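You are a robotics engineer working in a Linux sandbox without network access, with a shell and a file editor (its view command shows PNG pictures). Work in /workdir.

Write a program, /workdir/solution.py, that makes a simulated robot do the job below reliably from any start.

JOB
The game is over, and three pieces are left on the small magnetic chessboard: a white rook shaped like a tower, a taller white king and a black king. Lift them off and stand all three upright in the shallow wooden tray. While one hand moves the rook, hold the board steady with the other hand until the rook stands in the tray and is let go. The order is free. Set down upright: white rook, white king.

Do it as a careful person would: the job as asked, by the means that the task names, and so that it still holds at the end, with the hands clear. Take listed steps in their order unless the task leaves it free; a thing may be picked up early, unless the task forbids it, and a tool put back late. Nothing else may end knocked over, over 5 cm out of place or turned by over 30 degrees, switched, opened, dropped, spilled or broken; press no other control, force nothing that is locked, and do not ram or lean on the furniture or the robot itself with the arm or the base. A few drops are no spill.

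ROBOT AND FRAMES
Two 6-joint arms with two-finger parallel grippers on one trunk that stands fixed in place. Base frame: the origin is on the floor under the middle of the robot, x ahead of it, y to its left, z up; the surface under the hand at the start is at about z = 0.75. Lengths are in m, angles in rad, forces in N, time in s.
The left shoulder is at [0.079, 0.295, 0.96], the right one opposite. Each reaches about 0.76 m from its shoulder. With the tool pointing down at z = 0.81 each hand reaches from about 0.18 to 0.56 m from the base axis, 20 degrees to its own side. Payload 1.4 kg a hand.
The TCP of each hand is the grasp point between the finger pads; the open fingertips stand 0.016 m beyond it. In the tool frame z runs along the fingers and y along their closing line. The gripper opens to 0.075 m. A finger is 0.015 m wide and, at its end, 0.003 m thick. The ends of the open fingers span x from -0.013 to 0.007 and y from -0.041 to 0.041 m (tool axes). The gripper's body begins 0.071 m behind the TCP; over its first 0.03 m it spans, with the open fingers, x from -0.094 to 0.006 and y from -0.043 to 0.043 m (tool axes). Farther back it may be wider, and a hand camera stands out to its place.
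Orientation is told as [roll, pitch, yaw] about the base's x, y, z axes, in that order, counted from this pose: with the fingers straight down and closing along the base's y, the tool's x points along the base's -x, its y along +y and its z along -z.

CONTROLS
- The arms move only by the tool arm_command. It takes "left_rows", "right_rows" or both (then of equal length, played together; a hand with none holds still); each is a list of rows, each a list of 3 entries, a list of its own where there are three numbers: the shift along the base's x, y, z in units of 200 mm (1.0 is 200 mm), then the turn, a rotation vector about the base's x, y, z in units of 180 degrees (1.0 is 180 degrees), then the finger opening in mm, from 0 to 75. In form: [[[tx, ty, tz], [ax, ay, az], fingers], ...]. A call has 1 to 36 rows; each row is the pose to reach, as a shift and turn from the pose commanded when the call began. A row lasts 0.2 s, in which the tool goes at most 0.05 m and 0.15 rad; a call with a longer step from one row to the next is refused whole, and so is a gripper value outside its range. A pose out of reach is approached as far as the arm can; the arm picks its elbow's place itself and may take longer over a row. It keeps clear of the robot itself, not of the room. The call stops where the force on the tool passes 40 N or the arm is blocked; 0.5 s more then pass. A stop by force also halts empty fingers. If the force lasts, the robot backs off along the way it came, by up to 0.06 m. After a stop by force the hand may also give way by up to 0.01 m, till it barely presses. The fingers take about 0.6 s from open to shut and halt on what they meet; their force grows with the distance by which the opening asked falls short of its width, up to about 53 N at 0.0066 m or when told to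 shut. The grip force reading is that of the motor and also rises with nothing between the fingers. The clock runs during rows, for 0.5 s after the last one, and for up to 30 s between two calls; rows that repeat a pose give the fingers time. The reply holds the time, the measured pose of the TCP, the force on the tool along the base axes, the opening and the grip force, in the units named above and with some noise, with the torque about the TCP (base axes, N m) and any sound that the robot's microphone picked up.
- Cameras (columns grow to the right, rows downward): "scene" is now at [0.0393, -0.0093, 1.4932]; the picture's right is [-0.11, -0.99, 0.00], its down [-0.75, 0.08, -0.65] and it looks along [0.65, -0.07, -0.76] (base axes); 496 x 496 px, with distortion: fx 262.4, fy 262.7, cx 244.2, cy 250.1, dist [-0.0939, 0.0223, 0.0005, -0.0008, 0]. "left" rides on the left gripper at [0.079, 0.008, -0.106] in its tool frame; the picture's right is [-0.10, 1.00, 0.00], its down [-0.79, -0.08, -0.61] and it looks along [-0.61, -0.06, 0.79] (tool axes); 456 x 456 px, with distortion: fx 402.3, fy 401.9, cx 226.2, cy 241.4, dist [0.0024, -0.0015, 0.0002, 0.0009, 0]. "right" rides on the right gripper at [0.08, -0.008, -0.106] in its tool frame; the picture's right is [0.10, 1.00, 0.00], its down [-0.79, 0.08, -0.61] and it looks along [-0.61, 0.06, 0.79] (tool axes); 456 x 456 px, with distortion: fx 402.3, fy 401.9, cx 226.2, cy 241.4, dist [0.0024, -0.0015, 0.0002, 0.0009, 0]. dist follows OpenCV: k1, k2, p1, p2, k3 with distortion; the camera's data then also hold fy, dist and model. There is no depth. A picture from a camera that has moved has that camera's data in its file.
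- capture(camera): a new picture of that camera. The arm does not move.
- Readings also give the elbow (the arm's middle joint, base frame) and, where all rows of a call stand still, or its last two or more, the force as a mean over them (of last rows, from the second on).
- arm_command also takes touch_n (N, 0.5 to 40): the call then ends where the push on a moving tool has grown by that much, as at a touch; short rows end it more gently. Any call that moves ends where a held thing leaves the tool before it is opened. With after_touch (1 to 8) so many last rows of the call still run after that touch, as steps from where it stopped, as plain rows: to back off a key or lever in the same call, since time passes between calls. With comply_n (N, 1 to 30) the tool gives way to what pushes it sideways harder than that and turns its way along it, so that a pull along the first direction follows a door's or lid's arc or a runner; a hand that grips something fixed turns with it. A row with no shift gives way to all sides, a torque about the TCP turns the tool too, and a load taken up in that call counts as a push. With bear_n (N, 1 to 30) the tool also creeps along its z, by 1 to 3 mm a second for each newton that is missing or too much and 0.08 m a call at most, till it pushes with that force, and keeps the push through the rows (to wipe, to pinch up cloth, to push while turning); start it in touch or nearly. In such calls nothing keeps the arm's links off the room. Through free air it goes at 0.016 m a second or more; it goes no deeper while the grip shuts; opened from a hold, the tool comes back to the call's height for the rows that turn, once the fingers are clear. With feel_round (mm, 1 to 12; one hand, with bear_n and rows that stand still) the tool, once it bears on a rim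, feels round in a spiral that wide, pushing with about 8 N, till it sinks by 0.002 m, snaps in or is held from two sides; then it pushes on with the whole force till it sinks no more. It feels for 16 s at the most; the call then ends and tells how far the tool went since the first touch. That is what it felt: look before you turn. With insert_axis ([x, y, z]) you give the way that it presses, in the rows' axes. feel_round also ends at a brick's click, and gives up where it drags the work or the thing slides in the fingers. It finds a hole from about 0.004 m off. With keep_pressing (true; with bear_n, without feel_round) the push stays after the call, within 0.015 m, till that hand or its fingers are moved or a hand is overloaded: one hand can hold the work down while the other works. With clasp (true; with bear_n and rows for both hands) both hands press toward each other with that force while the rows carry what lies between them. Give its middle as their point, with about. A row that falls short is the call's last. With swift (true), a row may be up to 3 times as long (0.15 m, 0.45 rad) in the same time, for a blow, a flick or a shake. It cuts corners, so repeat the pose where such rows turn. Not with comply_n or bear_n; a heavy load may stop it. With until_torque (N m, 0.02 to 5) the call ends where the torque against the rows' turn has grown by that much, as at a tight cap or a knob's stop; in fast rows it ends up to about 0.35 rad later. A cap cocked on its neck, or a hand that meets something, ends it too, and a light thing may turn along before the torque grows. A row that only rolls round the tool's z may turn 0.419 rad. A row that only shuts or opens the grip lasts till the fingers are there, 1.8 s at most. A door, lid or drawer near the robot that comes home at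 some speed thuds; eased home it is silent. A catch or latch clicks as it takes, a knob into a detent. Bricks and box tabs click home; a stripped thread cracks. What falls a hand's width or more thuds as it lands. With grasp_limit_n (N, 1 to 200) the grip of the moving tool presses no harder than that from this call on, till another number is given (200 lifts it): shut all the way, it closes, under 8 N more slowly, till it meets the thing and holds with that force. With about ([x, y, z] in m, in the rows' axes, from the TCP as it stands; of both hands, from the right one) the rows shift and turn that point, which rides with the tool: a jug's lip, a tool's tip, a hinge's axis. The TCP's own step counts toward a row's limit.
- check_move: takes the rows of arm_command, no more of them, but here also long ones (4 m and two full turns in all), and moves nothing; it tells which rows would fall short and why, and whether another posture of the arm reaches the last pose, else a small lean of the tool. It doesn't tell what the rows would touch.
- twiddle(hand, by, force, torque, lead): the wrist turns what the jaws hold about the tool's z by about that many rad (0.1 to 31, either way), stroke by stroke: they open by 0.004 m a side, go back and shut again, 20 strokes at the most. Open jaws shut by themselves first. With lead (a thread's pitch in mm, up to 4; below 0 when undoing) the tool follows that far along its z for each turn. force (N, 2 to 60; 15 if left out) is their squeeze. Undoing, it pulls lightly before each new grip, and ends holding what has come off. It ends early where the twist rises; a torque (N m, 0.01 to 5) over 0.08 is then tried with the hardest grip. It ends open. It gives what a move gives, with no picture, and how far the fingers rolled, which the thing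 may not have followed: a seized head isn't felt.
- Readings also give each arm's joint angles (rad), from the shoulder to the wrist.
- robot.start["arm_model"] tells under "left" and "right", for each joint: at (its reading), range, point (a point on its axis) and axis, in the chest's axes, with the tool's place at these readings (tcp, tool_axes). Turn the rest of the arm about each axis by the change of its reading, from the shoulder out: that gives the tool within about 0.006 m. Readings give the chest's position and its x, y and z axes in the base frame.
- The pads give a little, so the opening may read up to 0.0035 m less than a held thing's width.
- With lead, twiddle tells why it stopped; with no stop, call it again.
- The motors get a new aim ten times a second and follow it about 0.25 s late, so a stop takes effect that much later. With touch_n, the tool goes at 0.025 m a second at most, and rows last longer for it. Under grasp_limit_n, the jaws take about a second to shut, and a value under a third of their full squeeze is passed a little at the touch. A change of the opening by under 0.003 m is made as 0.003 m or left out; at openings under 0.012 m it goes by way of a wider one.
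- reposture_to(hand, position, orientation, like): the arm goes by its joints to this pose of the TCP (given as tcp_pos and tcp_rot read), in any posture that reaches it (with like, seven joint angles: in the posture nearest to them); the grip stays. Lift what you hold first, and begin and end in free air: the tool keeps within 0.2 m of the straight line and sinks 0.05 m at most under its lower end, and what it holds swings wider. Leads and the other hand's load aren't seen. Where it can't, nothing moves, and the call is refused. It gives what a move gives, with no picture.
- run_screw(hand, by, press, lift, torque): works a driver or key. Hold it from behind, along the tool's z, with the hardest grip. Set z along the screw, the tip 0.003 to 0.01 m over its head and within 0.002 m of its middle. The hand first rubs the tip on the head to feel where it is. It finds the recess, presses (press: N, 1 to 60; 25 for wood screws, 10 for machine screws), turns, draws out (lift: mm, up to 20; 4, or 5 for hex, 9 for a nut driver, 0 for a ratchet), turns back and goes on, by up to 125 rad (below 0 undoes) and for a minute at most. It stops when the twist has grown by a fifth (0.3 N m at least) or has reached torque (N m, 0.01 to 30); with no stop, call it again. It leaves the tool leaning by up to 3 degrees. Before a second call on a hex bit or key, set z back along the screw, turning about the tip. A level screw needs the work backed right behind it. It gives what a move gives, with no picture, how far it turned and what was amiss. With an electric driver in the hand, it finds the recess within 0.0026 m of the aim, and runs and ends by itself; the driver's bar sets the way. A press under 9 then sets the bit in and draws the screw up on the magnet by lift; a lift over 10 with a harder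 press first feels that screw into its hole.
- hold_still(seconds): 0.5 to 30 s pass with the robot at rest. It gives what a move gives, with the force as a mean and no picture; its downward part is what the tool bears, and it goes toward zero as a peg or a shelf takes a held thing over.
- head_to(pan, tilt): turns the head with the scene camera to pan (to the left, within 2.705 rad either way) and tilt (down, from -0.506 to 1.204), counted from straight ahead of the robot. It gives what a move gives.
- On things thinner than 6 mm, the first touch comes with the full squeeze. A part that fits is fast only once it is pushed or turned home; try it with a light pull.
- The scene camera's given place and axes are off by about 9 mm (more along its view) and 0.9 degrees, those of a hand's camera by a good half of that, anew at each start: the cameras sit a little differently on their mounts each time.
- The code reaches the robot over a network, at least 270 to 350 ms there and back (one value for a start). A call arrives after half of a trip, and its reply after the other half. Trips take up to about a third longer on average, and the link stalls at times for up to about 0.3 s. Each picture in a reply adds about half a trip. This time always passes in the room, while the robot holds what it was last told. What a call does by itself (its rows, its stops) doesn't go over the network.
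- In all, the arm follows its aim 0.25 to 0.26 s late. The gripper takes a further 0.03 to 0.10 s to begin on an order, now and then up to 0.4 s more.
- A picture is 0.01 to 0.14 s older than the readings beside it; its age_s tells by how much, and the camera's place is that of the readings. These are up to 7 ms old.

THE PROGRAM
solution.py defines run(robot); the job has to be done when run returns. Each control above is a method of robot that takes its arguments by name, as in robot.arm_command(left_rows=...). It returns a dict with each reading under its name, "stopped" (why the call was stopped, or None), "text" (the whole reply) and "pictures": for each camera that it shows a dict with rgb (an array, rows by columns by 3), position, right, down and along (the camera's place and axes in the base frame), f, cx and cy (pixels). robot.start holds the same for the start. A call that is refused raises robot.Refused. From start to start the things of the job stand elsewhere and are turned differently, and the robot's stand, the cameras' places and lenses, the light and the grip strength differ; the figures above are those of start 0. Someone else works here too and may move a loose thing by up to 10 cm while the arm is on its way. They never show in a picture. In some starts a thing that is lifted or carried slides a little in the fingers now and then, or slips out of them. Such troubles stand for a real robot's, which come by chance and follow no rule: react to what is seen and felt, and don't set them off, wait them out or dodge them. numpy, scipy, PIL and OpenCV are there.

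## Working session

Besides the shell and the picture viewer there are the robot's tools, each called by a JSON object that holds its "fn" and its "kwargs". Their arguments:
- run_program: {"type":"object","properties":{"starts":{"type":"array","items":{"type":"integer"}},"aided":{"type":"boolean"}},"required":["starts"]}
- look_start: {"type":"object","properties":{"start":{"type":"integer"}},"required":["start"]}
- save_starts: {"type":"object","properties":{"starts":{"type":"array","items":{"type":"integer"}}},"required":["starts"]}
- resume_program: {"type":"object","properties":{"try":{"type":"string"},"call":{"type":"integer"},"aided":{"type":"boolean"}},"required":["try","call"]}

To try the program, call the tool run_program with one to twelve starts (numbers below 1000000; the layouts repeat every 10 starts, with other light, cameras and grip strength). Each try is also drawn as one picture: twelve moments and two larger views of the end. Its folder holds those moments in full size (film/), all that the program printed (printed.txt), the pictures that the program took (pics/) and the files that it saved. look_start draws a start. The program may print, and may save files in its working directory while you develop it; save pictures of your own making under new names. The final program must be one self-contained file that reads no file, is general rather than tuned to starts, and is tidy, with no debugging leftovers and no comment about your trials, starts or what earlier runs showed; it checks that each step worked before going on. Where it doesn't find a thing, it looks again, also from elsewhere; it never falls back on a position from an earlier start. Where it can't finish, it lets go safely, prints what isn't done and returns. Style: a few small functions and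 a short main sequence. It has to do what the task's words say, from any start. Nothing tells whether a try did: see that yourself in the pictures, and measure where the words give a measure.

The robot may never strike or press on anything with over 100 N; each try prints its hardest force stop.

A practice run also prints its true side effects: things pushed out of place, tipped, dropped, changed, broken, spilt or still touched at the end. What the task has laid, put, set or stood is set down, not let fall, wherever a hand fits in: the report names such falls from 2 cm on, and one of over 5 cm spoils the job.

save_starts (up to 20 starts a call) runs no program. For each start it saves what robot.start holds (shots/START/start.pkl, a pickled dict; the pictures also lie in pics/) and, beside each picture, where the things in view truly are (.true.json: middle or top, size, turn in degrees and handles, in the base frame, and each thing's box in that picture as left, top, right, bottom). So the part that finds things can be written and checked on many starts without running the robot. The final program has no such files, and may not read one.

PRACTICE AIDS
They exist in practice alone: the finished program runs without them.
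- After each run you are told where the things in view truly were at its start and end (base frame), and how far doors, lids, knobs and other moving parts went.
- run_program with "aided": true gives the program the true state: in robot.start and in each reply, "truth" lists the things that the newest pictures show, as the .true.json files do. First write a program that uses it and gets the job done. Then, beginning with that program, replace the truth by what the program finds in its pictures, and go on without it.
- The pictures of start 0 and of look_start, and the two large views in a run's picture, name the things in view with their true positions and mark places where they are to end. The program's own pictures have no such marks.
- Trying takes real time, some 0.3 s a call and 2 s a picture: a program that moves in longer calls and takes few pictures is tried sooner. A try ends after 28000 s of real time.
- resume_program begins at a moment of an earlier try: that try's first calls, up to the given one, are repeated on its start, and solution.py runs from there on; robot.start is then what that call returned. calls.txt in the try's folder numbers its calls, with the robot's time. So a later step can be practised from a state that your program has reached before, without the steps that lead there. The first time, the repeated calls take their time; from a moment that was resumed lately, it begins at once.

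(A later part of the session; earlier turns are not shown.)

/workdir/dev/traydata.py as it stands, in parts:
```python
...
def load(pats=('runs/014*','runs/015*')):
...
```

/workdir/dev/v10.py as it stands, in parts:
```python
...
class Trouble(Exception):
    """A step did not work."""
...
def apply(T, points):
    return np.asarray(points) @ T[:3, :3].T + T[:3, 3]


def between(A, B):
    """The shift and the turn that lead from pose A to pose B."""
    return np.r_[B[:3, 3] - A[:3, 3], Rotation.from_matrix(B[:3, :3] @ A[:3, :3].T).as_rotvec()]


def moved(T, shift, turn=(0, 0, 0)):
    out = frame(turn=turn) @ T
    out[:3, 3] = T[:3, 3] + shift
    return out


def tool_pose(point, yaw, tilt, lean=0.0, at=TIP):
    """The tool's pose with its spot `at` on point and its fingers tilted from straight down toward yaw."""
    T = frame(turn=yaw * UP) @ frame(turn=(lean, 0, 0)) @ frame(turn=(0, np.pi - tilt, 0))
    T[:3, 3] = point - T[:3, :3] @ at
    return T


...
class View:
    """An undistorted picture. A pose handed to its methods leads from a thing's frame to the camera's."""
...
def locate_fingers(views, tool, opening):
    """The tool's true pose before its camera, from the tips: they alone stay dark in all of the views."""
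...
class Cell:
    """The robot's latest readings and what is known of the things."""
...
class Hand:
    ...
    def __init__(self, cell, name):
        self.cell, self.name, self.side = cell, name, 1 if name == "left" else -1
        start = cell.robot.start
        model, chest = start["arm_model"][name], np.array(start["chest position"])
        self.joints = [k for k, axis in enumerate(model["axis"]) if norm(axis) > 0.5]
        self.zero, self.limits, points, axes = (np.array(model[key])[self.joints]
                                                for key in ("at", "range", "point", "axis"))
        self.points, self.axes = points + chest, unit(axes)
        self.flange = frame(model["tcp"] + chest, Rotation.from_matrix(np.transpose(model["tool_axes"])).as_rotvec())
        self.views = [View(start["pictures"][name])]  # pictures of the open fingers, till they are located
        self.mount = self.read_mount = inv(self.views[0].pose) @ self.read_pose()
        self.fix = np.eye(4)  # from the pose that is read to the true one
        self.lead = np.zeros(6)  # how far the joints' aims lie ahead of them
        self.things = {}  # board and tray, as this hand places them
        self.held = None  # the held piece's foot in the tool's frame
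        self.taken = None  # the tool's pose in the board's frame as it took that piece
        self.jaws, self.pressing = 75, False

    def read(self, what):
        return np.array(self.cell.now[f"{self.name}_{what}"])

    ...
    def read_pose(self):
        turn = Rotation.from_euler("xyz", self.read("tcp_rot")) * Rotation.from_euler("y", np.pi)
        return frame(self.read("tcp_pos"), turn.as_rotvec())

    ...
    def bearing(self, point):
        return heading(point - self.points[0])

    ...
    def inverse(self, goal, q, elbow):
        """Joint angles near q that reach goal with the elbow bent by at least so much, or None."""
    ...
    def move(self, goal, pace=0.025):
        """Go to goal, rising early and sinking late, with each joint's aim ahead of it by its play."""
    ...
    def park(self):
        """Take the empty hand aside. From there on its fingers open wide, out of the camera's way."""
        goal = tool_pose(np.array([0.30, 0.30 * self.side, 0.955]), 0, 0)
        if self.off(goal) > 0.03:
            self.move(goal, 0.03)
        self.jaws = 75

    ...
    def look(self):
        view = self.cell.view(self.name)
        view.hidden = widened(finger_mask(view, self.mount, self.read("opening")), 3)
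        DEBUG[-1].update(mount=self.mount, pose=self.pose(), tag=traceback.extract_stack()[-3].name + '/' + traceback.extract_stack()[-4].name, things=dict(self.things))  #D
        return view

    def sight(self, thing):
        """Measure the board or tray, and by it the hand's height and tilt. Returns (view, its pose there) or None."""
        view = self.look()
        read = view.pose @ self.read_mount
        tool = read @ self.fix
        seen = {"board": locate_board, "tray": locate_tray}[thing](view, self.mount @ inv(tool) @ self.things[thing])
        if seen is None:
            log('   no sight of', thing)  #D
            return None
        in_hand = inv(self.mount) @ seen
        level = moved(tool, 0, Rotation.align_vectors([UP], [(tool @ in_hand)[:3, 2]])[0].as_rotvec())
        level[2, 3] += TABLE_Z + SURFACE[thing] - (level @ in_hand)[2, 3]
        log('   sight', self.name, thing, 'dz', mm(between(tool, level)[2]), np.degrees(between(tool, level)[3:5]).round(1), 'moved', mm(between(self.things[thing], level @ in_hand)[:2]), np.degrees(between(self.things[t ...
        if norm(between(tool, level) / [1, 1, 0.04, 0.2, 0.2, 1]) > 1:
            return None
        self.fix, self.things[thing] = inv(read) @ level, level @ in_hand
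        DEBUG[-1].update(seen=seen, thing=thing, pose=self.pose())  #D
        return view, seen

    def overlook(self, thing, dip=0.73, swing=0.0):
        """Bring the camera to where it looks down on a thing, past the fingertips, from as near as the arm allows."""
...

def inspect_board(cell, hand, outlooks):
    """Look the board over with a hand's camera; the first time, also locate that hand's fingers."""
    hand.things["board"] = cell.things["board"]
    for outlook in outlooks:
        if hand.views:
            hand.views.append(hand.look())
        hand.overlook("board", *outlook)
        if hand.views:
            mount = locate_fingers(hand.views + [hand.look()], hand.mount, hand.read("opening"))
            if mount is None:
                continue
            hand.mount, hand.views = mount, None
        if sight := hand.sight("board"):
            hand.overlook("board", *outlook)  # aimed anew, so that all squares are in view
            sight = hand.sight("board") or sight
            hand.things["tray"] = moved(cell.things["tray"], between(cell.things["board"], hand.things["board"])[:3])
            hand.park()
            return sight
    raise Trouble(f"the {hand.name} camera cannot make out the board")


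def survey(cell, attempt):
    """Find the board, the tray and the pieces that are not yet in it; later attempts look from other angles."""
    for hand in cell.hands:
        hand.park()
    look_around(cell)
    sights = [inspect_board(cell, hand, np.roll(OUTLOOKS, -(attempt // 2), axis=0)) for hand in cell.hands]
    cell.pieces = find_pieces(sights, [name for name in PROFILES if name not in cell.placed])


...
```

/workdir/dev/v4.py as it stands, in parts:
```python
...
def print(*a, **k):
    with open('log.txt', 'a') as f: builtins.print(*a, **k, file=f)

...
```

{"fn": "run_program", "kwargs": {"starts": [510,511,512,513,514,515,516,517,518,519]}}

```text
start 510: the program ran to its end; ended at 231 s after 91 calls; force stops 0; side effects: none; picture: runs/036_start510/film.png
truly, at the start (base frame, m): folding chessboard middle [0.566, 0.1, 0.755], turned -90.0 degrees; piece tray top [0.436, -0.004, 0.754], turned 105.0 degrees; black king middle [0.592, 0.046, 0.773], turned -90.0 degrees; white king middle [0.592, 0.077, 0.773], turned -90.0 degrees; wooden piece tray middle [0.436, -0.004, 0.757], turned 105.0 degrees; clock lever middle [0.508, -0.32, 0.8], turned to 3.5 degrees (shut -4.0, open 4.0); white serial lead middle [0.587, -0.178, 0.755]; chess clock middle [0.495, -0.32, 0.773], turned -90.0 degrees; far chessboard half middle [0.635, 0.1, 0.758], turned to -0.0 degrees (shut 180.0, open 0.0); grey serial plug middle [0.656, -0.098, 0.766], turned -47.0 degrees; beige serial lead middle [0.658, -0.134, 0.754]; yellow gender changer middle [0.687, -0.07, 0.766], turned -47.0 degrees; carton lid middle [0.649, 0.424, 0.833], turned to -0.0 degrees (shut 0.0, open 150.0); thin wire offcut middle [0.69, 0.014, 0.75]; white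 carton middle [0.649, 0.43, 0.791], turned -90.0 degrees; beige serial plug middle [0.711, -0.042, 0.761], turned -90.0 degrees
truly, at the end (base frame, m): white rook middle [0.428, 0.023, 0.763], turned -96.0 degrees; folding chessboard middle [0.569, 0.097, 0.755], turned -90.0 degrees; piece tray top [0.436, -0.004, 0.754], turned 105.0 degrees; black king middle [0.437, -0.006, 0.766], turned -63.0 degrees; white king middle [0.445, -0.032, 0.766], turned -108.0 degrees; clock plus one minute key middle [0.465, -0.326, 0.767], slid to -0.0 (shut 0.0, open 0.002); clock lever middle [0.508, -0.32, 0.8], turned to 3.5 degrees (shut -4.0, open 4.0); clock reset key middle [0.465, -0.35, 0.767], slid to -0.0 (shut 0.0, open 0.002); chess clock middle [0.495, -0.32, 0.773], turned -90.0 degrees; white jack plug middle [0.565, -0.264, 0.754], turned 9.0 degrees; white serial lead middle [0.587, -0.178, 0.755]; carton lid middle [0.649, 0.424, 0.833], turned to -0.0 degrees (shut 0.0, open 150.0); tester ping key middle [0.647, -0.284, 0.777], slid to -0.0 (shut 0.0, open 0.002); wooden piece tray middle [0.436, -0.004, 0.757], turned 105.0 degrees; tester clear key middle [0.647, -0.326, 0.777], slid to -0.0 (shut 0.0, open 0.002); kitchen scale middle [0.555, -0.52, 0.759], turned -90.0 degrees
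truly, parts that move: clock lever turns from -4 (shut) to 4 (open) degrees: 3.5 at the start, 3.5 to 3.5 on the way, 3.5 at the end; far chessboard half turns from 180 (shut) to 0 (open) degrees: -0 at the start, -0 to -0 on the way, -0 at the end; carton lid turns from 0 (shut) to 150 (open) degrees: -0 at the start, -0 to -0 on the way, -0 at the end; clock start and pause key slides from 0 (shut) to 2 (open) mm: -0 at the start, -0 to -0 on the way, -0 at the end; clock plus one minute key slides from 0 (shut) to 2 (open) mm: -0 at the start, -0 to -0 on the way, -0 at the end; clock reset key slides from 0 (shut) to 2 (open) mm: -0 at the start, -0 to -0 on the way, -0 at the end; tester ping key slides from 0 (shut) to 2 (open) mm: -0 at the start, -0 to -0 on the way, -0 at the end; tester clear key slides from 0 (shut) to 2 (open) mm: -0 at the start, -0 to -0 on the way, -0 at the end
All three pieces stand in the tray.

start 511: the program ran to its end; ended at 255 s after 95 calls; force stops 0; side effects: none; picture: runs/036_start511/film.png
truly, at the start (base frame, m): white rook middle [0.646, 0.096, 0.77], turned -98.0 degrees; folding chessboard middle [0.666, 0.15, 0.755], turned -90.0 degrees; piece tray top [0.478, -0.063, 0.754], turned -158.0 degrees; black king middle [0.692, 0.096, 0.773], turned -90.0 degrees; white king middle [0.692, 0.127, 0.773], turned -90.0 degrees; wooden piece tray middle [0.478, -0.063, 0.757], turned -158.0 degrees; clock reset key middle [0.565, -0.3, 0.767], slid to -0.0 (shut 0.0, open 0.002); chess clock middle [0.595, -0.27, 0.773], turned -90.0 degrees; white serial lead middle [0.687, -0.128, 0.755]
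truly, at the end (base frame, m): white rook middle [0.505, -0.053, 0.763], turned -102.0 degrees; folding chessboard middle [0.67, 0.149, 0.755], turned -91.0 degrees; piece tray top [0.479, -0.063, 0.754], turned -158.0 degrees; black king middle [0.48, -0.063, 0.766], turned -130.0 degrees; white king middle [0.453, -0.074, 0.766], turned -114.0 degrees; clock reset key middle [0.565, -0.3, 0.767], slid to -0.0 (shut 0.0, open 0.002); clock plus one minute key middle [0.565, -0.276, 0.767], slid to -0.0 (shut 0.0, open 0.002); clock start and pause key middle [0.565, -0.252, 0.767], slid to -0.0 (shut 0.0, open 0.002); clock lever middle [0.608, -0.27, 0.8], turned to 3.5 degrees (shut -4.0, open 4.0); chess clock middle [0.595, -0.27, 0.773], turned -90.0 degrees; wooden piece tray middle [0.479, -0.063, 0.757], turned -158.0 degrees; kitchen scale tare button middle [0.569, -0.525, 0.769], slid to -0.0 (shut 0.0, open 0.002); white jack plug middle [0.665, -0.214, 0.754], turned 9.0 degrees; kitchen scale middle [0.655, -0.47, 0.759], turned -90.0 degrees
truly, parts that move: clock reset key slides from 0 (shut) to 2 (open) mm: -0 at the start, -0 to -0 on the way, -0 at the end; clock lever turns from -4 (shut) to 4 (open) degrees: 3.5 at the start, 3.5 to 3.5 on the way, 3.5 at the end; far chessboard half turns from 180 (shut) to 0 (open) degrees: -0 at the start, -0 to -0 on the way, -0 at the end; carton lid turns from 0 (shut) to 150 (open) degrees: -0 at the start, -0 to -0 on the way, -0 at the end; clock plus one minute key slides from 0 (shut) to 2 (open) mm: -0 at the start, -0 to -0 on the way, -0 at the end; clock start and pause key slides from 0 (shut) to 2 (open) mm: -0 at the start, -0 to -0 on the way, -0 at the end; tester ping key slides from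 0 (shut) to 2 (open) mm: -0 at the start, -0 to -0 on the way, -0 at the end; kitchen scale tare button slides from 0 (shut) to 2 (open) mm: -0 at the start, -0 to -0 on the way, -0 at the end
All three pieces stand in the tray.

start 512: the program ran to its end; ended at 231 s after 91 calls; force stops 0; side effects: none; picture: runs/036_start512/film.png
truly, at the start (base frame, m): white rook middle [0.596, -0.004, 0.77], turned -98.0 degrees; folding chessboard middle [0.616, 0.05, 0.755], turned -90.0 degrees; piece tray top [0.49, 0.021, 0.754], turned -36.0 degrees; black king middle [0.642, -0.004, 0.773], turned -90.0 degrees; white king middle [0.642, 0.027, 0.773], turned -90.0 degrees; wooden piece tray middle [0.49, 0.021, 0.757], turned -36.0 degrees; far chessboard half middle [0.685, 0.05, 0.758], turned to -0.0 degrees (shut 180.0, open 0.0)
truly, at the end (base frame, m): white rook middle [0.513, 0.003, 0.763], turned -90.0 degrees; folding chessboard middle [0.619, 0.049, 0.755], turned -91.0 degrees; piece tray top [0.49, 0.021, 0.754], turned -36.0 degrees; black king middle [0.492, 0.021, 0.766], turned -80.0 degrees; white king middle [0.467, 0.038, 0.766], turned -97.0 degrees; clock start and pause key middle [0.515, -0.352, 0.767], slid to -0.0 (shut 0.0, open 0.002); clock reset key middle [0.515, -0.4, 0.767], slid to -0.0 (shut 0.0, open 0.002); clock lever middle [0.558, -0.37, 0.8], turned to 3.5 degrees (shut -4.0, open 4.0); chess clock middle [0.545, -0.37, 0.773], turned -90.0 degrees; wooden piece tray middle [0.49, 0.021, 0.757], turned -36.0 degrees; white serial lead middle [0.637, -0.228, 0.755]; carton lid middle [0.699, 0.374, 0.833], turned to -0.0 degrees (shut 0.0, open 150.0); mug middle [0.56, 0.61,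 0.797], turned 110.0 degrees; tester ping key middle [0.697, -0.334, 0.777], slid to -0.0 (shut 0.0, open 0.002); white carton middle [0.699, 0.38, 0.791], turned -90.0 degrees
truly, parts that move: far chessboard half turns from 180 (shut) to 0 (open) degrees: -0 at the start, -0 to -0 on the way, -0 at the end; carton lid turns from 0 (shut) to 150 (open) degrees: -0 at the start, -0 to -0 on the way, -0 at the end; clock lever turns from -4 (shut) to 4 (open) degrees: 3.5 at the start, 3.5 to 3.5 on the way, 3.5 at the end; clock start and pause key slides from 0 (shut) to 2 (open) mm: -0 at the start, -0 to -0 on the way, -0 at the end; clock plus one minute key slides from 0 (shut) to 2 (open) mm: -0 at the start, -0 to -0 on the way, -0 at the end; clock reset key slides from 0 (shut) to 2 (open) mm: -0 at the start, -0 to -0 on the way, -0 at the end; tester ping key slides from 0 (shut) to 2 (open) mm: -0 at the start, -0 to -0 on the way, -0 at the end; tester clear key slides from 0 (shut) to 2 (open) mm: -0 at the start, -0 to -0 on the way, -0 at the end
All three pieces stand in the tray.

start 513: the program ran to its end; ended at 251 s after 94 calls; force stops 0; side effects: none; picture: runs/036_start513/film.png
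truly, at the start (base frame, m): white rook middle [0.646, -0.004, 0.77], turned -98.0 degrees; folding chessboard middle [0.666, 0.05, 0.755], turned -90.0 degrees; piece tray top [0.513, 0.01, 0.754], turned -131.0 degrees; black king middle [0.692, -0.004, 0.773], turned -90.0 degrees; white king middle [0.692, 0.027, 0.773], turned -90.0 degrees; wooden piece tray middle [0.513, 0.01, 0.757], turned -131.0 degrees; clock start and pause key middle [0.565, -0.352, 0.767], slid to -0.0 (shut 0.0, open 0.002); clock plus one minute key middle [0.565, -0.376, 0.767], slid to -0.0 (shut 0.0, open 0.002); clock lever middle [0.608, -0.37, 0.8], turned to 3.5 degrees (shut -4.0, open 4.0); chess clock middle [0.595, -0.37, 0.773], turned -90.0 degrees; white serial lead middle [0.687, -0.228, 0.755]; beige serial lead middle [0.758, -0.184, 0.754]; grey serial plug middle [0.756, -0.148, 0.766], turned -47.0 degrees
truly, at the end (base frame, m): white rook middle [0.533, 0.031, 0.763], turned -90.0 degrees; folding chessboard middle [0.673, 0.048, 0.755], turned -91.0 degrees; piece tray top [0.513, 0.01, 0.754], turned -131.0 degrees; black king middle [0.513, 0.01, 0.766], turned -80.0 degrees; white king middle [0.495, -0.01, 0.766], turned -104.0 degrees; clock reset key middle [0.565, -0.4, 0.767], slid to -0.0 (shut 0.0, open 0.002); clock lever middle [0.608, -0.37, 0.8], turned to 3.5 degrees (shut -4.0, open 4.0); chess clock middle [0.595, -0.37, 0.773], turned -90.0 degrees; wooden piece tray middle [0.513, 0.01, 0.757], turned -131.0 degrees; white serial lead middle [0.687, -0.228, 0.755]
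truly, parts that move: clock start and pause key slides from 0 (shut) to 2 (open) mm: -0 at the start, -0 to -0 on the way, -0 at the end; clock plus one minute key slides from 0 (shut) to 2 (open) mm: -0 at the start, -0 to -0 on the way, -0 at the end; clock lever turns from -4 (shut) to 4 (open) degrees: 3.5 at the start, 3.5 to 3.5 on the way, 3.5 at the end; far chessboard half turns from 180 (shut) to 0 (open) degrees: -0 at the start, -0 to -0 on the way, 0 at the end; carton lid turns from 0 (shut) to 150 (open) degrees: -0 at the start, -0 to -0 on the way, -0 at the end; clock reset key slides from 0 (shut) to 2 (open) mm: -0 at the start, -0 to -0 on the way, -0 at the end
All three pieces stand in the tray.

start 514: the program ran to its end; ended at 554 s after 232 calls; force stops 0; side effects: none; picture: runs/036_start514/film.png
truly, at the start (base frame, m): white rook middle [0.496, -0.004, 0.77], turned -98.0 degrees; folding chessboard middle [0.516, 0.05, 0.755], turned -90.0 degrees; piece tray top [0.423, -0.241, 0.754], turned -13.0 degrees; black king middle [0.542, -0.004, 0.773], turned -90.0 degrees; white king middle [0.542, 0.027, 0.773], turned -90.0 degrees; wooden piece tray middle [0.423, -0.241, 0.757], turned -13.0 degrees; clock start and pause key middle [0.415, -0.352, 0.767], slid to -0.0 (shut 0.0, open 0.002); clock lever middle [0.458, -0.37, 0.8], turned to 3.5 degrees (shut -4.0, open 4.0); clock plus one minute key middle [0.415, -0.376, 0.767], slid to -0.0 (shut 0.0, open 0.002); chess clock middle [0.445, -0.37, 0.773], turned -90.0 degrees; white serial lead middle [0.537, -0.228, 0.755]; white jack plug middle [0.515, -0.314, 0.754], turned 9.0 degrees; far chessboard half middle [0.585, 0.05, 0.758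], turned to -0.0 degrees (shut 180.0, open 0.0); beige serial lead middle [0.608, -0.184, 0.754]; grey serial plug middle [0.606, -0.148, 0.766], turned -47.0 degrees; serial link tester middle [0.612, -0.349, 0.763], turned -90.0 degrees
truly, at the end (base frame, m): white rook middle [0.496, -0.004, 0.77], turned -98.0 degrees; folding chessboard middle [0.516, 0.05, 0.755], turned -90.0 degrees; piece tray top [0.423, -0.241, 0.754], turned -13.0 degrees; black king middle [0.542, -0.004, 0.773], turned -90.0 degrees; white king middle [0.542, 0.027, 0.773], turned -90.0 degrees; clock start and pause key middle [0.415, -0.352, 0.767], slid to -0.0 (shut 0.0, open 0.002); clock lever middle [0.458, -0.37, 0.8], turned to 3.5 degrees (shut -4.0, open 4.0); clock plus one minute key middle [0.415, -0.376, 0.767], slid to -0.0 (shut 0.0, open 0.002); clock reset key middle [0.415, -0.4, 0.767], slid to -0.0 (shut 0.0, open 0.002); wooden piece tray middle [0.423, -0.241, 0.757], turned -13.0 degrees; chess clock middle [0.445, -0.37, 0.773], turned -90.0 degrees; white jack plug middle [0.515, -0.314, 0.754], turned 9.0 degrees; white serial lead middle [0.537, -0.228, 0.755]; carton lid middle [0.599, 0.374, 0.833], turned to -0.0 degrees (shut 0.0, open 150.0); white carton middle [0.599, 0.38, 0.791], turned -90.0 degrees; serial link tester middle [0.612, -0.349, 0.763], turned -90.0 degrees
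truly, parts that move: clock start and pause key slides from 0 (shut) to 2 (open) mm: -0 at the start, -0 to -0 on the way, -0 at the end; clock lever turns from -4 (shut) to 4 (open) degrees: 3.5 at the start, 3.5 to 3.5 on the way, 3.5 at the end; clock plus one minute key slides from 0 (shut) to 2 (open) mm: -0 at the start, -0 to -0 on the way, -0 at the end; far chessboard half turns from 180 (shut) to 0 (open) degrees: -0 at the start, -0 to -0 on the way, -0 at the end; carton lid turns from 0 (shut) to 150 (open) degrees: -0 at the start, -0 to -0 on the way, -0 at the end; clock reset key slides from 0 (shut) to 2 (open) mm: -0 at the start, -0 to -0 on the way, -0 at the end; tester ping key slides from 0 (shut) to 2 (open) mm: -0 at the start, -0 to -0 on the way, -0 at the end; tester clear key slides from 0 (shut) to 2 (open) mm: -0 at the start, -0 to -0 on the way, -0 at the end
white rook: the right camera cannot make out the board
white rook: the right camera cannot make out the board
white rook: the right camera cannot make out the board
white rook: the right camera cannot make out the board
black king: the right camera cannot make out the board
black king: the right camera cannot make out the board
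black king: the right camera cannot make out the board
black king: the right camera cannot make out the board
white king: the right camera cannot make out the board
white king: the right camera cannot make out the board
white king: the right camera cannot make out the board
white king: the right camera cannot make out the board
Not seen standing in the tray: white rook, black king, white king

start 515: the program ran to its end; ended at 237 s after 90 calls; force stops 0; side effects: none; picture: runs/036_start515/film.png
truly, at the start (base frame, m): white rook middle [0.496, -0.004, 0.77], turned -98.0 degrees; folding chessboard middle [0.516, 0.05, 0.755], turned -90.0 degrees; piece tray top [0.337, -0.188, 0.754], turned -70.0 degrees; black king middle [0.542, -0.004, 0.773], turned -90.0 degrees; white king middle [0.542, 0.027, 0.773], turned -90.0 degrees; clock lever middle [0.458, -0.37, 0.8], turned to 3.5 degrees (shut -4.0, open 4.0); clock start and pause key middle [0.415, -0.352, 0.767], slid to -0.0 (shut 0.0, open 0.002); wooden piece tray middle [0.337, -0.188, 0.757], turned -70.0 degrees; chess clock middle [0.445, -0.37, 0.773], turned -90.0 degrees; clock plus one minute key middle [0.415, -0.376, 0.767], slid to -0.0 (shut 0.0, open 0.002); clock reset key middle [0.415, -0.4, 0.767], slid to -0.0 (shut 0.0, open 0.002); white jack plug middle [0.515, -0.314, 0.754], turned 9.0 degrees; white serial lead middle [0.537, -0.228, 0.755]; tester ping key middle [0.597, -0.334, 0.777], slid to -0.0 (shut 0.0, open 0.002); beige serial lead middle [0.608, -0.184, 0.754]; serial link tester middle [0.612, -0.349, 0.763], turned -90.0 degrees
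truly, at the end (base frame, m): white rook middle [0.33, -0.162, 0.763], turned -100.0 degrees; folding chessboard middle [0.517, 0.053, 0.755], turned -91.0 degrees; piece tray top [0.337, -0.188, 0.754], turned -70.0 degrees; black king middle [0.337, -0.189, 0.766], turned -97.0 degrees; white king middle [0.351, -0.214, 0.766], turned -103.0 degrees; clock start and pause key middle [0.415, -0.352, 0.767], slid to -0.0 (shut 0.0, open 0.002); clock lever middle [0.458, -0.37, 0.8], turned to 3.5 degrees (shut -4.0, open 4.0); clock plus one minute key middle [0.415, -0.376, 0.767], slid to -0.0 (shut 0.0, open 0.002); wooden piece tray middle [0.337, -0.188, 0.757], turned -70.0 degrees; clock reset key middle [0.415, -0.4, 0.767], slid to -0.0 (shut 0.0, open 0.002); chess clock middle [0.445, -0.37, 0.773], turned -90.0 degrees; white jack plug middle [0.515, -0.314, 0.754], turned 9.0 degrees; white serial lead middle [0.537, -0.228, 0.755]; carton lid middle [0.599, 0.374, 0.833], turned to -0.0 degrees (shut 0.0, open 150.0); white carton middle [0.599, 0.38, 0.791], turned -90.0 degrees; serial link tester middle [0.612, -0.349, 0.763], turned -90.0 degrees
truly, parts that move: clock lever turns from -4 (shut) to 4 (open) degrees: 3.5 at the start, 3.5 to 3.5 on the way, 3.5 at the end; clock start and pause key slides from 0 (shut) to 2 (open) mm: -0 at the start, -0 to -0 on the way, -0 at the end; clock plus one minute key slides from 0 (shut) to 2 (open) mm: -0 at the start, -0 to -0 on the way, -0 at the end; clock reset key slides from 0 (shut) to 2 (open) mm: -0 at the start, -0 to -0 on the way, -0 at the end; tester ping key slides from 0 (shut) to 2 (open) mm: -0 at the start, -0 to -0 on the way, -0 at the end; carton lid turns from 0 (shut) to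 150 (open) degrees: -0 at the start, -0 to -0 on the way, -0 at the end; far chessboard half turns from 180 (shut) to 0 (open) degrees: -0 at the start, -0 to -0 on the way, 0 at the end; tester clear key slides from 0 (shut) to 2 (open) mm: -0 at the start, -0 to -0 on the way, -0 at the end
All three pieces stand in the tray.

start 516: the program ran to its end; ended at 248 s after 96 calls; force stops 0; side effects: none; picture: runs/036_start516/film.png
truly, at the start (base frame, m): white rook middle [0.546, 0.046, 0.77], turned -98.0 degrees; folding chessboard middle [0.566, 0.1, 0.755], turned -90.0 degrees; piece tray top [0.349, -0.046, 0.754], turned -162.0 degrees; black king middle [0.592, 0.046, 0.773], turned -90.0 degrees; white king middle [0.592, 0.077, 0.773], turned -90.0 degrees; wooden piece tray middle [0.349, -0.046, 0.757], turned -162.0 degrees; clock start and pause key middle [0.465, -0.302, 0.767], slid to -0.0 (shut 0.0, open 0.002); clock plus one minute key middle [0.465, -0.326, 0.767], slid to -0.0 (shut 0.0, open 0.002); clock lever middle [0.508, -0.32, 0.8], turned to 3.5 degrees (shut -4.0, open 4.0); chess clock middle [0.495, -0.32, 0.773], turned -90.0 degrees; white serial lead middle [0.587, -0.178, 0.755]; beige serial lead middle [0.658, -0.134, 0.754]; grey serial plug middle [0.656, -0.098, 0.766], turned -47.0 degrees; yellow gender changer middle [0.687, -0.07, 0.766], turned -47.0 degrees; far chessboard half middle [0.635, 0.1, 0.758], turned to -0.0 degrees (shut 180.0, open 0.0); serial link tester middle [0.662, -0.299, 0.763], turned -90.0 degrees
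truly, at the end (base frame, m): white rook middle [0.376, -0.036, 0.763], turned -95.0 degrees; folding chessboard middle [0.57, 0.091, 0.755], turned -90.0 degrees; piece tray top [0.349, -0.046, 0.754], turned -161.0 degrees; black king middle [0.349, -0.047, 0.766], turned -116.0 degrees; white king middle [0.323, -0.054, 0.766], turned -139.0 degrees; clock start and pause key middle [0.465, -0.302, 0.767], slid to -0.0 (shut 0.0, open 0.002); clock plus one minute key middle [0.465, -0.326, 0.767], slid to -0.0 (shut 0.0, open 0.002); clock lever middle [0.508, -0.32, 0.8], turned to 3.5 degrees (shut -4.0, open 4.0); clock reset key middle [0.465, -0.35, 0.767], slid to -0.0 (shut 0.0, open 0.002); chess clock middle [0.495, -0.32, 0.773], turned -90.0 degrees; wooden piece tray middle [0.349, -0.046, 0.757], turned -161.0 degrees; white jack plug middle [0.565, -0.264, 0.754], turned 9.0 degrees; white serial lead middle [0.587, -0.178, 0.755]; carton lid middle [0.649, 0.424, 0.833], turned to -0.0 degrees (shut 0.0, open 150.0); tester ping key middle [0.647, -0.284, 0.777], slid to -0.0 (shut 0.0, open 0.002); tester clear key middle [0.647, -0.326, 0.777], slid to -0.0 (shut 0.0, open 0.002)
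truly, parts that move: clock start and pause key slides from 0 (shut) to 2 (open) mm: -0 at the start, -0 to -0 on the way, -0 at the end; clock plus one minute key slides from 0 (shut) to 2 (open) mm: -0 at the start, -0 to -0 on the way, -0 at the end; clock lever turns from -4 (shut) to 4 (open) degrees: 3.5 at the start, 3.5 to 3.5 on the way, 3.5 at the end; far chessboard half turns from 180 (shut) to 0 (open) degrees: -0 at the start, -0 to -0 on the way, -0 at the end; carton lid turns from 0 (shut) to 150 (open) degrees: -0 at the start, -0 to -0 on the way, -0 at the end; kitchen scale tare button slides from 0 (shut) to 2 (open) mm: -0 at the start, -0 to -0 on the way, -0 at the end; clock reset key slides from 0 (shut) to 2 (open) mm: -0 at the start, -0 to -0 on the way, -0 at the end; tester ping key slides from 0 (shut) to 2 (open) mm: -0 at the start, -0 to -0 on the way, -0 at the end
All three pieces stand in the tray.

start 517: the program ran to its end; ended at 248 s after 98 calls; force stops 0; side effects: none; picture: runs/036_start517/film.png
truly, at the start (base frame, m): white rook middle [0.496, 0.096, 0.77], turned -98.0 degrees; folding chessboard middle [0.516, 0.15, 0.755], turned -90.0 degrees; piece tray top [0.326, -0.02, 0.754], turned -95.0 degrees; black king middle [0.542, 0.096, 0.773], turned -90.0 degrees; white king middle [0.542, 0.127, 0.773], turned -90.0 degrees; wooden piece tray middle [0.326, -0.02, 0.757], turned -95.0 degrees; clock start and pause key middle [0.415, -0.252, 0.767], slid to -0.0 (shut 0.0, open 0.002); clock lever middle [0.458, -0.27, 0.8], turned to 3.5 degrees (shut -4.0, open 4.0); clock plus one minute key middle [0.415, -0.276, 0.767], slid to -0.0 (shut 0.0, open 0.002); chess clock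 middle [0.445, -0.27, 0.773], turned -90.0 degrees; white serial lead middle [0.537, -0.128, 0.755]; white jack plug middle [0.515, -0.214, 0.754], turned 9.0 degrees; far chessboard half middle [0.585, 0.15, 0.758], turned to -0.0 degrees (shut 180.0, open 0.0); beige serial lead middle [0.608, -0.084, 0.754]; grey serial plug middle [0.606, -0.048, 0.766], turned -47.0 degrees; serial link tester middle [0.612, -0.249, 0.763], turned -90.0 degrees
truly, at the end (base frame, m): white rook middle [0.326, 0.006, 0.763], turned -93.0 degrees; folding chessboard middle [0.518, 0.146, 0.755], turned -91.0 degrees; piece tray top [0.326, -0.02, 0.754], turned -95.0 degrees; black king middle [0.329, -0.023, 0.766], turned -111.0 degrees; white king middle [0.326, -0.05, 0.766], turned -141.0 degrees; clock lever middle [0.458, -0.27, 0.8], turned to 3.5 degrees (shut -4.0, open 4.0); clock reset key middle [0.415, -0.3, 0.767], slid to -0.0 (shut 0.0, open 0.002); clock plus one minute key middle [0.415, -0.276, 0.767], slid to -0.0 (shut 0.0, open 0.002); clock start and pause key middle [0.415, -0.252, 0.767], slid to -0.0 (shut 0.0, open 0.002); chess clock middle [0.445, -0.27, 0.773], turned -90.0 degrees; white jack plug middle [0.515, -0.214, 0.754], turned 9.0 degrees; kitchen scale tare button middle [0.419, -0.525, 0.769], slid to -0.0 (shut 0.0, open 0.002); kitchen scale middle [0.505, -0.47, 0.759], turned -90.0 degrees; tester clear key middle [0.597, -0.276, 0.777], slid to -0.0 (shut 0.0, open 0.002); wooden piece tray middle [0.326, -0.02, 0.757], turned -95.0 degrees; tester ping key middle [0.597, -0.234, 0.777], slid to -0.0 (shut 0.0, open 0.002)
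truly, parts that move: clock start and pause key slides from 0 (shut) to 2 (open) mm: -0 at the start, -0 to -0 on the way, -0 at the end; clock lever turns from -4 (shut) to 4 (open) degrees: 3.5 at the start, 3.5 to 3.5 on the way, 3.5 at the end; clock plus one minute key slides from 0 (shut) to 2 (open) mm: -0 at the start, -0 to -0 on the way, -0 at the end; far chessboard half turns from 180 (shut) to 0 (open) degrees: -0 at the start, -0 to -0 on the way, -0 at the end; carton lid turns from 0 (shut) to 150 (open) degrees: -0 at the start, -0 to -0 on the way, -0 at the end; kitchen scale tare button slides from 0 (shut) to 2 (open) mm: -0 at the start, -0 to -0 on the way, -0 at the end; clock reset key slides from 0 (shut) to 2 (open) mm: -0 at the start, -0 to -0 on the way, -0 at the end; tester clear key slides from 0 (shut) to 2 (open) mm: -0 at the start, -0 to -0 on the way, -0 at the end
All three pieces stand in the tray.

start 518: the program ran to its end; ended at 244 s after 94 calls; force stops 0; side effects: none; picture: runs/036_start518/film.png
truly, at the start (base frame, m): folding chessboard middle [0.516, 0.1, 0.755], turned -90.0 degrees; piece tray top [0.343, -0.052, 0.754], turned -71.0 degrees; white king middle [0.542, 0.077, 0.773], turned -90.0 degrees; wooden piece tray middle [0.343, -0.052, 0.757], turned -71.0 degrees; clock lever middle [0.458, -0.32, 0.8], turned to 3.5 degrees (shut -4.0, open 4.0); white serial lead middle [0.537, -0.178, 0.755]; far chessboard half middle [0.585, 0.1, 0.758], turned to -0.0 degrees (shut 180.0, open 0.0); chess clock middle [0.445, -0.32, 0.773], turned -90.0 degrees; grey serial plug middle [0.606, -0.098, 0.766], turned -47.0 degrees; beige serial lead middle [0.608, -0.134,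 0.754]; yellow gender changer middle [0.637, -0.07, 0.766], turned -47.0 degrees; thin wire offcut middle [0.64, 0.014, 0.75]; carton lid middle [0.598, 0.424, 0.833], turned to -0.0 degrees (shut 0.0, open 150.0); round power plug middle [0.679, -0.004, 0.814], turned -90.0 degrees; serial link tester middle [0.612, -0.299, 0.763], turned -90.0 degrees; white carton middle [0.598, 0.431, 0.791], turned -90.0 degrees
truly, at the end (base frame, m): white rook middle [0.334, -0.027, 0.763], turned -92.0 degrees; folding chessboard middle [0.519, 0.101, 0.755], turned -91.0 degrees; piece tray top [0.343, -0.052, 0.754], turned -71.0 degrees; black king middle [0.344, -0.054, 0.766], turned -81.0 degrees; white king middle [0.356, -0.082, 0.766], turned -117.0 degrees; clock lever middle [0.458, -0.32, 0.8], turned to 3.5 degrees (shut -4.0, open 4.0); clock start and pause key middle [0.415, -0.302, 0.767], slid to -0.0 (shut 0.0, open 0.002); clock plus one minute key middle [0.415, -0.326, 0.767], slid to -0.0 (shut 0.0, open 0.002); clock reset key middle [0.415, -0.35, 0.767], slid to -0.0 (shut 0.0, open 0.002); chess clock middle [0.445, -0.32, 0.773], turned -90.0 degrees; white jack plug middle [0.515, -0.264, 0.754], turned 9.0 degrees; wooden piece tray middle [0.343, -0.052, 0.757], turned -71.0 degrees; white serial lead middle [0.537, -0.178, 0.755]; carton lid middle [0.598, 0.424, 0.833], turned to -0.0 degrees (shut 0.0, open 150.0); tester ping key middle [0.597, -0.284, 0.777], slid to -0.0 (shut 0.0, open 0.002); tester clear key middle [0.597, -0.326, 0.777], slid to -0.0 (shut 0.0, open 0.002)
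truly, parts that move: clock lever turns from -4 (shut) to 4 (open) degrees: 3.5 at the start, 3.5 to 3.5 on the way, 3.5 at the end; far chessboard half turns from 180 (shut) to 0 (open) degrees: -0 at the start, -0 to -0 on the way, -0 at the end; carton lid turns from 0 (shut) to 150 (open) degrees: -0 at the start, -0 to -0 on the way, -0 at the end; clock start and pause key slides from 0 (shut) to 2 (open) mm: -0 at the start, -0 to -0 on the way, -0 at the end; clock plus one minute key slides from 0 (shut) to 2 (open) mm: -0 at the start, -0 to -0 on the way, -0 at the end; clock reset key slides from 0 (shut) to 2 (open) mm: -0 at the start, -0 to -0 on the way, -0 at the end; tester ping key slides from 0 (shut) to 2 (open) mm: -0 at the start, -0 to -0 on the way, -0 at the end; tester clear key slides from 0 (shut) to 2 (open) mm: -0 at the start, -0 to -0 on the way, -0 at the end
All three pieces stand in the tray.

start 519: the program ran to its end; ended at 241 s after 91 calls; force stops 0; side effects: none; picture: runs/036_start519/film.png
truly, at the start (base frame, m): white rook middle [0.596, -0.004, 0.77], turned -98.0 degrees; folding chessboard middle [0.616, 0.05, 0.755], turned -90.0 degrees; piece tray top [0.442, -0.038, 0.754], turned 128.0 degrees; black king middle [0.642, -0.004, 0.773], turned -90.0 degrees; white king middle [0.642, 0.027, 0.773], turned -90.0 degrees; wooden piece tray middle [0.442, -0.038, 0.757], turned 128.0 degrees; clock lever middle [0.558, -0.37, 0.8], turned to 3.5 degrees (shut -4.0, open 4.0); chess clock middle [0.545, -0.37, 0.773], turned -90.0 degrees; white serial lead middle [0.637, -0.228, 0.755]; far chessboard half middle [0.685, 0.05, 0.758], turned to -0.0 degrees (shut 180.0, open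 0.0)
truly, at the end (base frame, m): white rook middle [0.46, -0.061, 0.763], turned -98.0 degrees; folding chessboard middle [0.618, 0.049, 0.755], turned -91.0 degrees; piece tray top [0.442, -0.038, 0.754], turned 128.0 degrees; black king middle [0.443, -0.038, 0.766], turned -83.0 degrees; white king middle [0.425, -0.017, 0.766], turned -107.0 degrees; clock plus one minute key middle [0.515, -0.376, 0.767], slid to -0.0 (shut 0.0, open 0.002); clock reset key middle [0.515, -0.4, 0.767], slid to -0.0 (shut 0.0, open 0.002); clock lever middle [0.558, -0.37, 0.8], turned to 3.5 degrees (shut -4.0, open 4.0); chess clock middle [0.545, -0.37, 0.773], turned -90.0 degrees; wooden piece tray middle [0.442, -0.038, 0.757], turned 128.0 degrees; white jack plug middle [0.615, -0.314, 0.754], turned 9.0 degrees; white serial lead middle [0.637, -0.228, 0.755]; carton lid middle [0.699, 0.374, 0.833], turned to -0.0 degrees (shut 0.0, open 150.0); mug middle [0.56, 0.61, 0.797], turned 110.0 degrees; kitchen scale tare button middle [0.519, -0.625, 0.769], slid to -0.0 (shut 0.0, open 0.002); tester ping key middle [0.697, -0.334, 0.777], slid to -0.0 (shut 0.0, open 0.002)
truly, parts that move: clock lever turns from -4 (shut) to 4 (open) degrees: 3.5 at the start, 3.5 to 3.5 on the way, 3.5 at the end; far chessboard half turns from 180 (shut) to 0 (open) degrees: -0 at the start, -0 to -0 on the way, -0 at the end; carton lid turns from 0 (shut) to 150 (open) degrees: -0 at the start, -0 to -0 on the way, -0 at the end; clock start and pause key slides from 0 (shut) to 2 (open) mm: -0 at the start, -0 to -0 on the way, -0 at the end; clock plus one minute key slides from 0 (shut) to 2 (open) mm: -0 at the start, -0 to -0 on the way, -0 at the end; tester ping key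 slides from 0 (shut) to 2 (open) mm: -0 at the start, -0 to -0 on the way, -0 at the end; tester clear key slides from 0 (shut) to 2 (open) mm: -0 at the start, -0 to -0 on the way, -0 at the end; clock reset key slides from 0 (shut) to 2 (open) mm: -0 at the start, -0 to -0 on the way, -0 at the end
All three pieces stand in the tray.
```

```bash
cd /workdir; ls runs/036_start514/pics | grep right.png | head -12 | tr '\n' ' '; cat runs/036_start514/pics/$(ls runs/036_start514/pics | grep right.json | head -1) | tr -d ' \n' | cut -c1-600; python3 - <<'EOF'
import glob,cv2,numpy as np
f=sorted(glob.glob('runs/036_start514/pics/*right.png'))
ims=[cv2.imread(x) for x in f]
red=np.max([i[...,2] for i in ims[:3]],axis=0)
top=np.hstack(ims[:3]); bot=np.hstack([ims[4],ims[6],np.dstack([red]*3)])
cv2.imwrite('/tmp/o.png',np.vstack([top,bot]))
EOF
```

```text
000_right.png 015_right.png 018_right.png 019_right.png 021_right.png 022_right.png 025_right.png 040_right.png 043_right.png 044_right.png 046_right.png 047_right.png {"position":[0.2526,-0.2193,1.0468],"right":[-0.0956,0.9954,0.0059],"down":[0.7866,0.072,0.6132],"along":[0.6099,0.0632,-0.79],"f":402.3,"cx":226.2,"cy":241.4,"fy":401.9,"dist":[0.0024,-0.0015,0.0002,0.0009,0],"model":"radial","age_s":0.039}
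```

View /tmp/o.png

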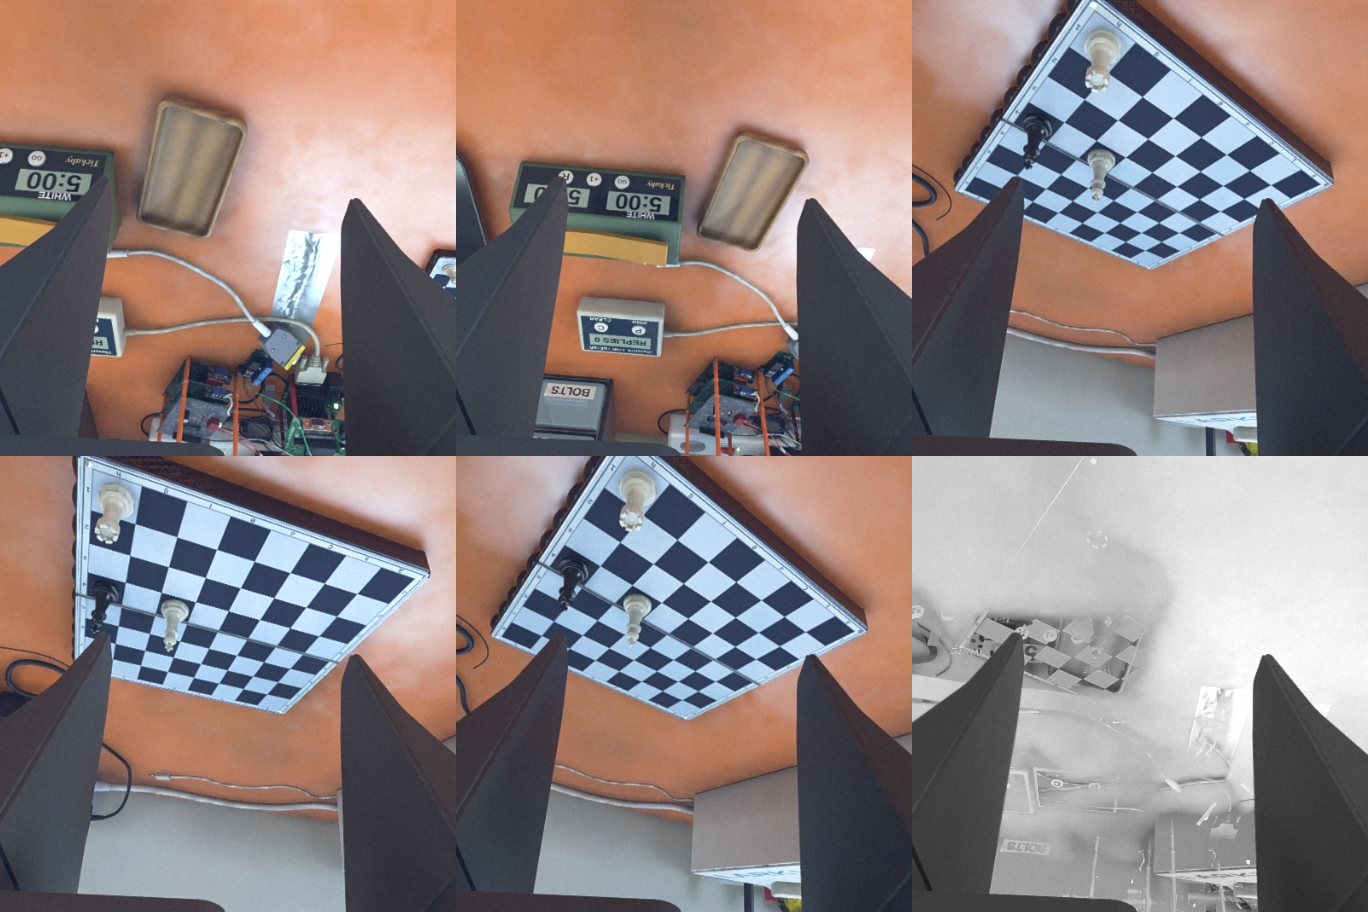

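```bash
cd /workdir; cp solution.py dev/final_036.py; cp dev/v10.py dev/v11.py; python3 - <<'EOF'
s=open('dev/v11.py').read()
def rep(a,b):
    global s
    assert s.count(a)==1,(s.count(a),a)
    s=s.replace(a,b)
rep('''        self.views = [View(start["pictures"][name])]  # pictures of the open fingers, till they are located
        self.mount = self.read_mount = inv(self.views[0].pose) @ self.read_pose()
''','''        self.read_mount = inv(View(start["pictures"][name]).pose) @ self.read_pose()
        self.mount = self.read_mount  # the tool's pose before the camera, till the fingers are found
''')
rep('''    def sight(self, thing):
''','''    def find_fingers(self):
        """Learn where the fingertips truly lie before the camera, with other parts of the table behind them."""
        views = [self.look()]
        for y in (0.30, 0.21, 0.38, 0.14):
            self.move(tool_pose(np.array([0.30, y * self.side, 0.955]), 0, -0.3))
            views.append(self.look())
            mount = locate_fingers(views, self.mount, self.read("opening"))
            if mount is not None:
                self.mount = mount
                return
        raise Trouble(f"the {self.name} camera cannot make out its fingers")

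    def sight(self, thing):
''')
old=s[s.index('def inspect_board'):s.index('def survey')]
rep(old,'''def inspect_board(cell, hand, outlooks):
    """Look the board over with a hand's camera; the first time, also find that hand's fingers."""
    if hand.mount is hand.read_mount:
        hand.find_fingers()
    hand.things["board"] = cell.things["board"]
    for outlook in outlooks:
        hand.overlook("board", *outlook)
        if sight := hand.sight("board"):
            hand.overlook("board", *outlook)  # aimed anew, so that all squares are in view
            sight = hand.sight("board") or sight
            hand.things["tray"] = moved(cell.things["tray"], between(cell.things["board"], hand.things["board"])[:3])
            hand.park()
            return sight
    raise Trouble(f"the {hand.name} camera cannot make out the board")


''')
open('dev/v11.py','w').write(s)
EOF
python3 - <<'EOF'
import pickle,sys,numpy as np,types
sys.path.insert(0,'/workdir/dev'); import v11 as M
cell=M.Cell(types.SimpleNamespace(start=pickle.load(open('/workdir/shots/421/start.pkl','rb'))))
for h in cell.hands:
    for y in (0.30,0.21,0.38,0.14):
        p=M.tool_pose(np.array([0.30,y*h.side,0.955]),0,-0.3)
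        q=h.inverse(p,np.array([-h.side*h.bearing(p[:3,3]),1,1.2,.6,1.57,0]),0.3)
        print(h.name,y,None if q is None else q.round(2))
print(h.limits.round(2).tolist())
EOF
```

```text
left 0.3 None
left 0.21 None
left 0.38 None
left 0.14 None
right 0.3 None
right 0.21 None
right 0.38 None
right 0.14 None
[[-2.58, 3.02], [-1.54, 2.06], [0.03, 3.05], [-1.54, 1.54], [0.03, 3.11], [-2.06, 2.06]]
```

```bash
cd /workdir; python3 - <<'EOF'
import pickle,sys,numpy as np,types
sys.path.insert(0,'/workdir/dev'); import v11 as M
cell=M.Cell(types.SimpleNamespace(start=pickle.load(open('/workdir/shots/421/start.pkl','rb'))))
h=cell.hands[1]
for x,z in ((0.30,0.955),(0.26,0.89),(0.25,0.92),(0.27,0.87)):
    for y in (0.30,0.21,0.38,0.14):
        p=M.tool_pose(np.array([x,y*h.side,z]),0,0)
        q=h.inverse(p,np.array([-h.side*h.bearing(p[:3,3]),1,1.2,.6,1.57,0]),0.3)
        eye=(p@np.linalg.inv(h.mount))[:3,3]; tip=M.apply(p,M.TIP); bg=eye+(tip-eye)*(0.75-eye[2])/(tip[2]-eye[2])
        print(x,z,y,None if q is None else q.round(2),'background x',bg[0].round(3),'eye',eye.round(2))
EOF
```

```text
0.3 0.955 0.3 [-0.    0.07  1.79  1.28  1.57 -0.  ] background x 0.422 eye [ 0.23 -0.31  1.08]
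0.3 0.955 0.21 [0.3  0.12 1.73 1.29 1.57 0.3 ] background x 0.422 eye [ 0.23 -0.22  1.08]
0.3 0.955 0.38 [-0.27  0.11  1.75  1.29  1.57 -0.27] background x 0.422 eye [ 0.23 -0.39  1.08]
0.3 0.955 0.14 [0.5  0.23 1.61 1.31 1.57 0.5 ] background x 0.422 eye [ 0.23 -0.15  1.08]
0.26 0.89 0.3 [-0.   -0.04  2.16  1.02  1.57 -0.  ] background x 0.343 eye [ 0.19 -0.31  1.01]
0.26 0.89 0.21 [0.35 0.02 2.1  1.02 1.57 0.35] background x 0.343 eye [ 0.19 -0.22  1.01]
0.26 0.89 0.38 [-0.31  0.01  2.11  1.02  1.57 -0.31] background x 0.343 eye [ 0.19 -0.39  1.01]
0.26 0.89 0.14 [0.57 0.14 1.98 1.03 1.57 0.57] background x 0.343 eye [ 0.19 -0.15  1.01]
0.25 0.92 0.3 [-0.   -0.11  2.1   1.15  1.57 -0.  ] background x 0.351 eye [ 0.18 -0.31  1.04]
0.25 0.92 0.21 [ 0.36 -0.04  2.04  1.14  1.57  0.36] background x 0.351 eye [ 0.18 -0.22  1.04]
0.25 0.92 0.38 [-0.32 -0.06  2.06  1.14  1.57 -0.32] background x 0.351 eye [ 0.18 -0.39  1.04]
0.25 0.92 0.14 [0.59 0.08 1.92 1.14 1.57 0.59] background x 0.351 eye [ 0.18 -0.15  1.04]
0.27 0.87 0.3 [-0.    0.03  2.18  0.93  1.57 -0.  ] background x 0.342 eye [ 0.2  -0.31  0.99]
0.27 0.87 0.21 [0.33 0.08 2.12 0.94 1.57 0.33] background x 0.342 eye [ 0.2  -0.22  0.99]
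0.27 0.87 0.38 [-0.3   0.07  2.13  0.94  1.57 -0.3 ] background x 0.342 eye [ 0.2  -0.39  0.99]
0.27 0.87 0.14 [0.55 0.19 1.99 0.95 1.57 0.55] background x 0.342 eye [ 0.2  -0.15  0.99]
```

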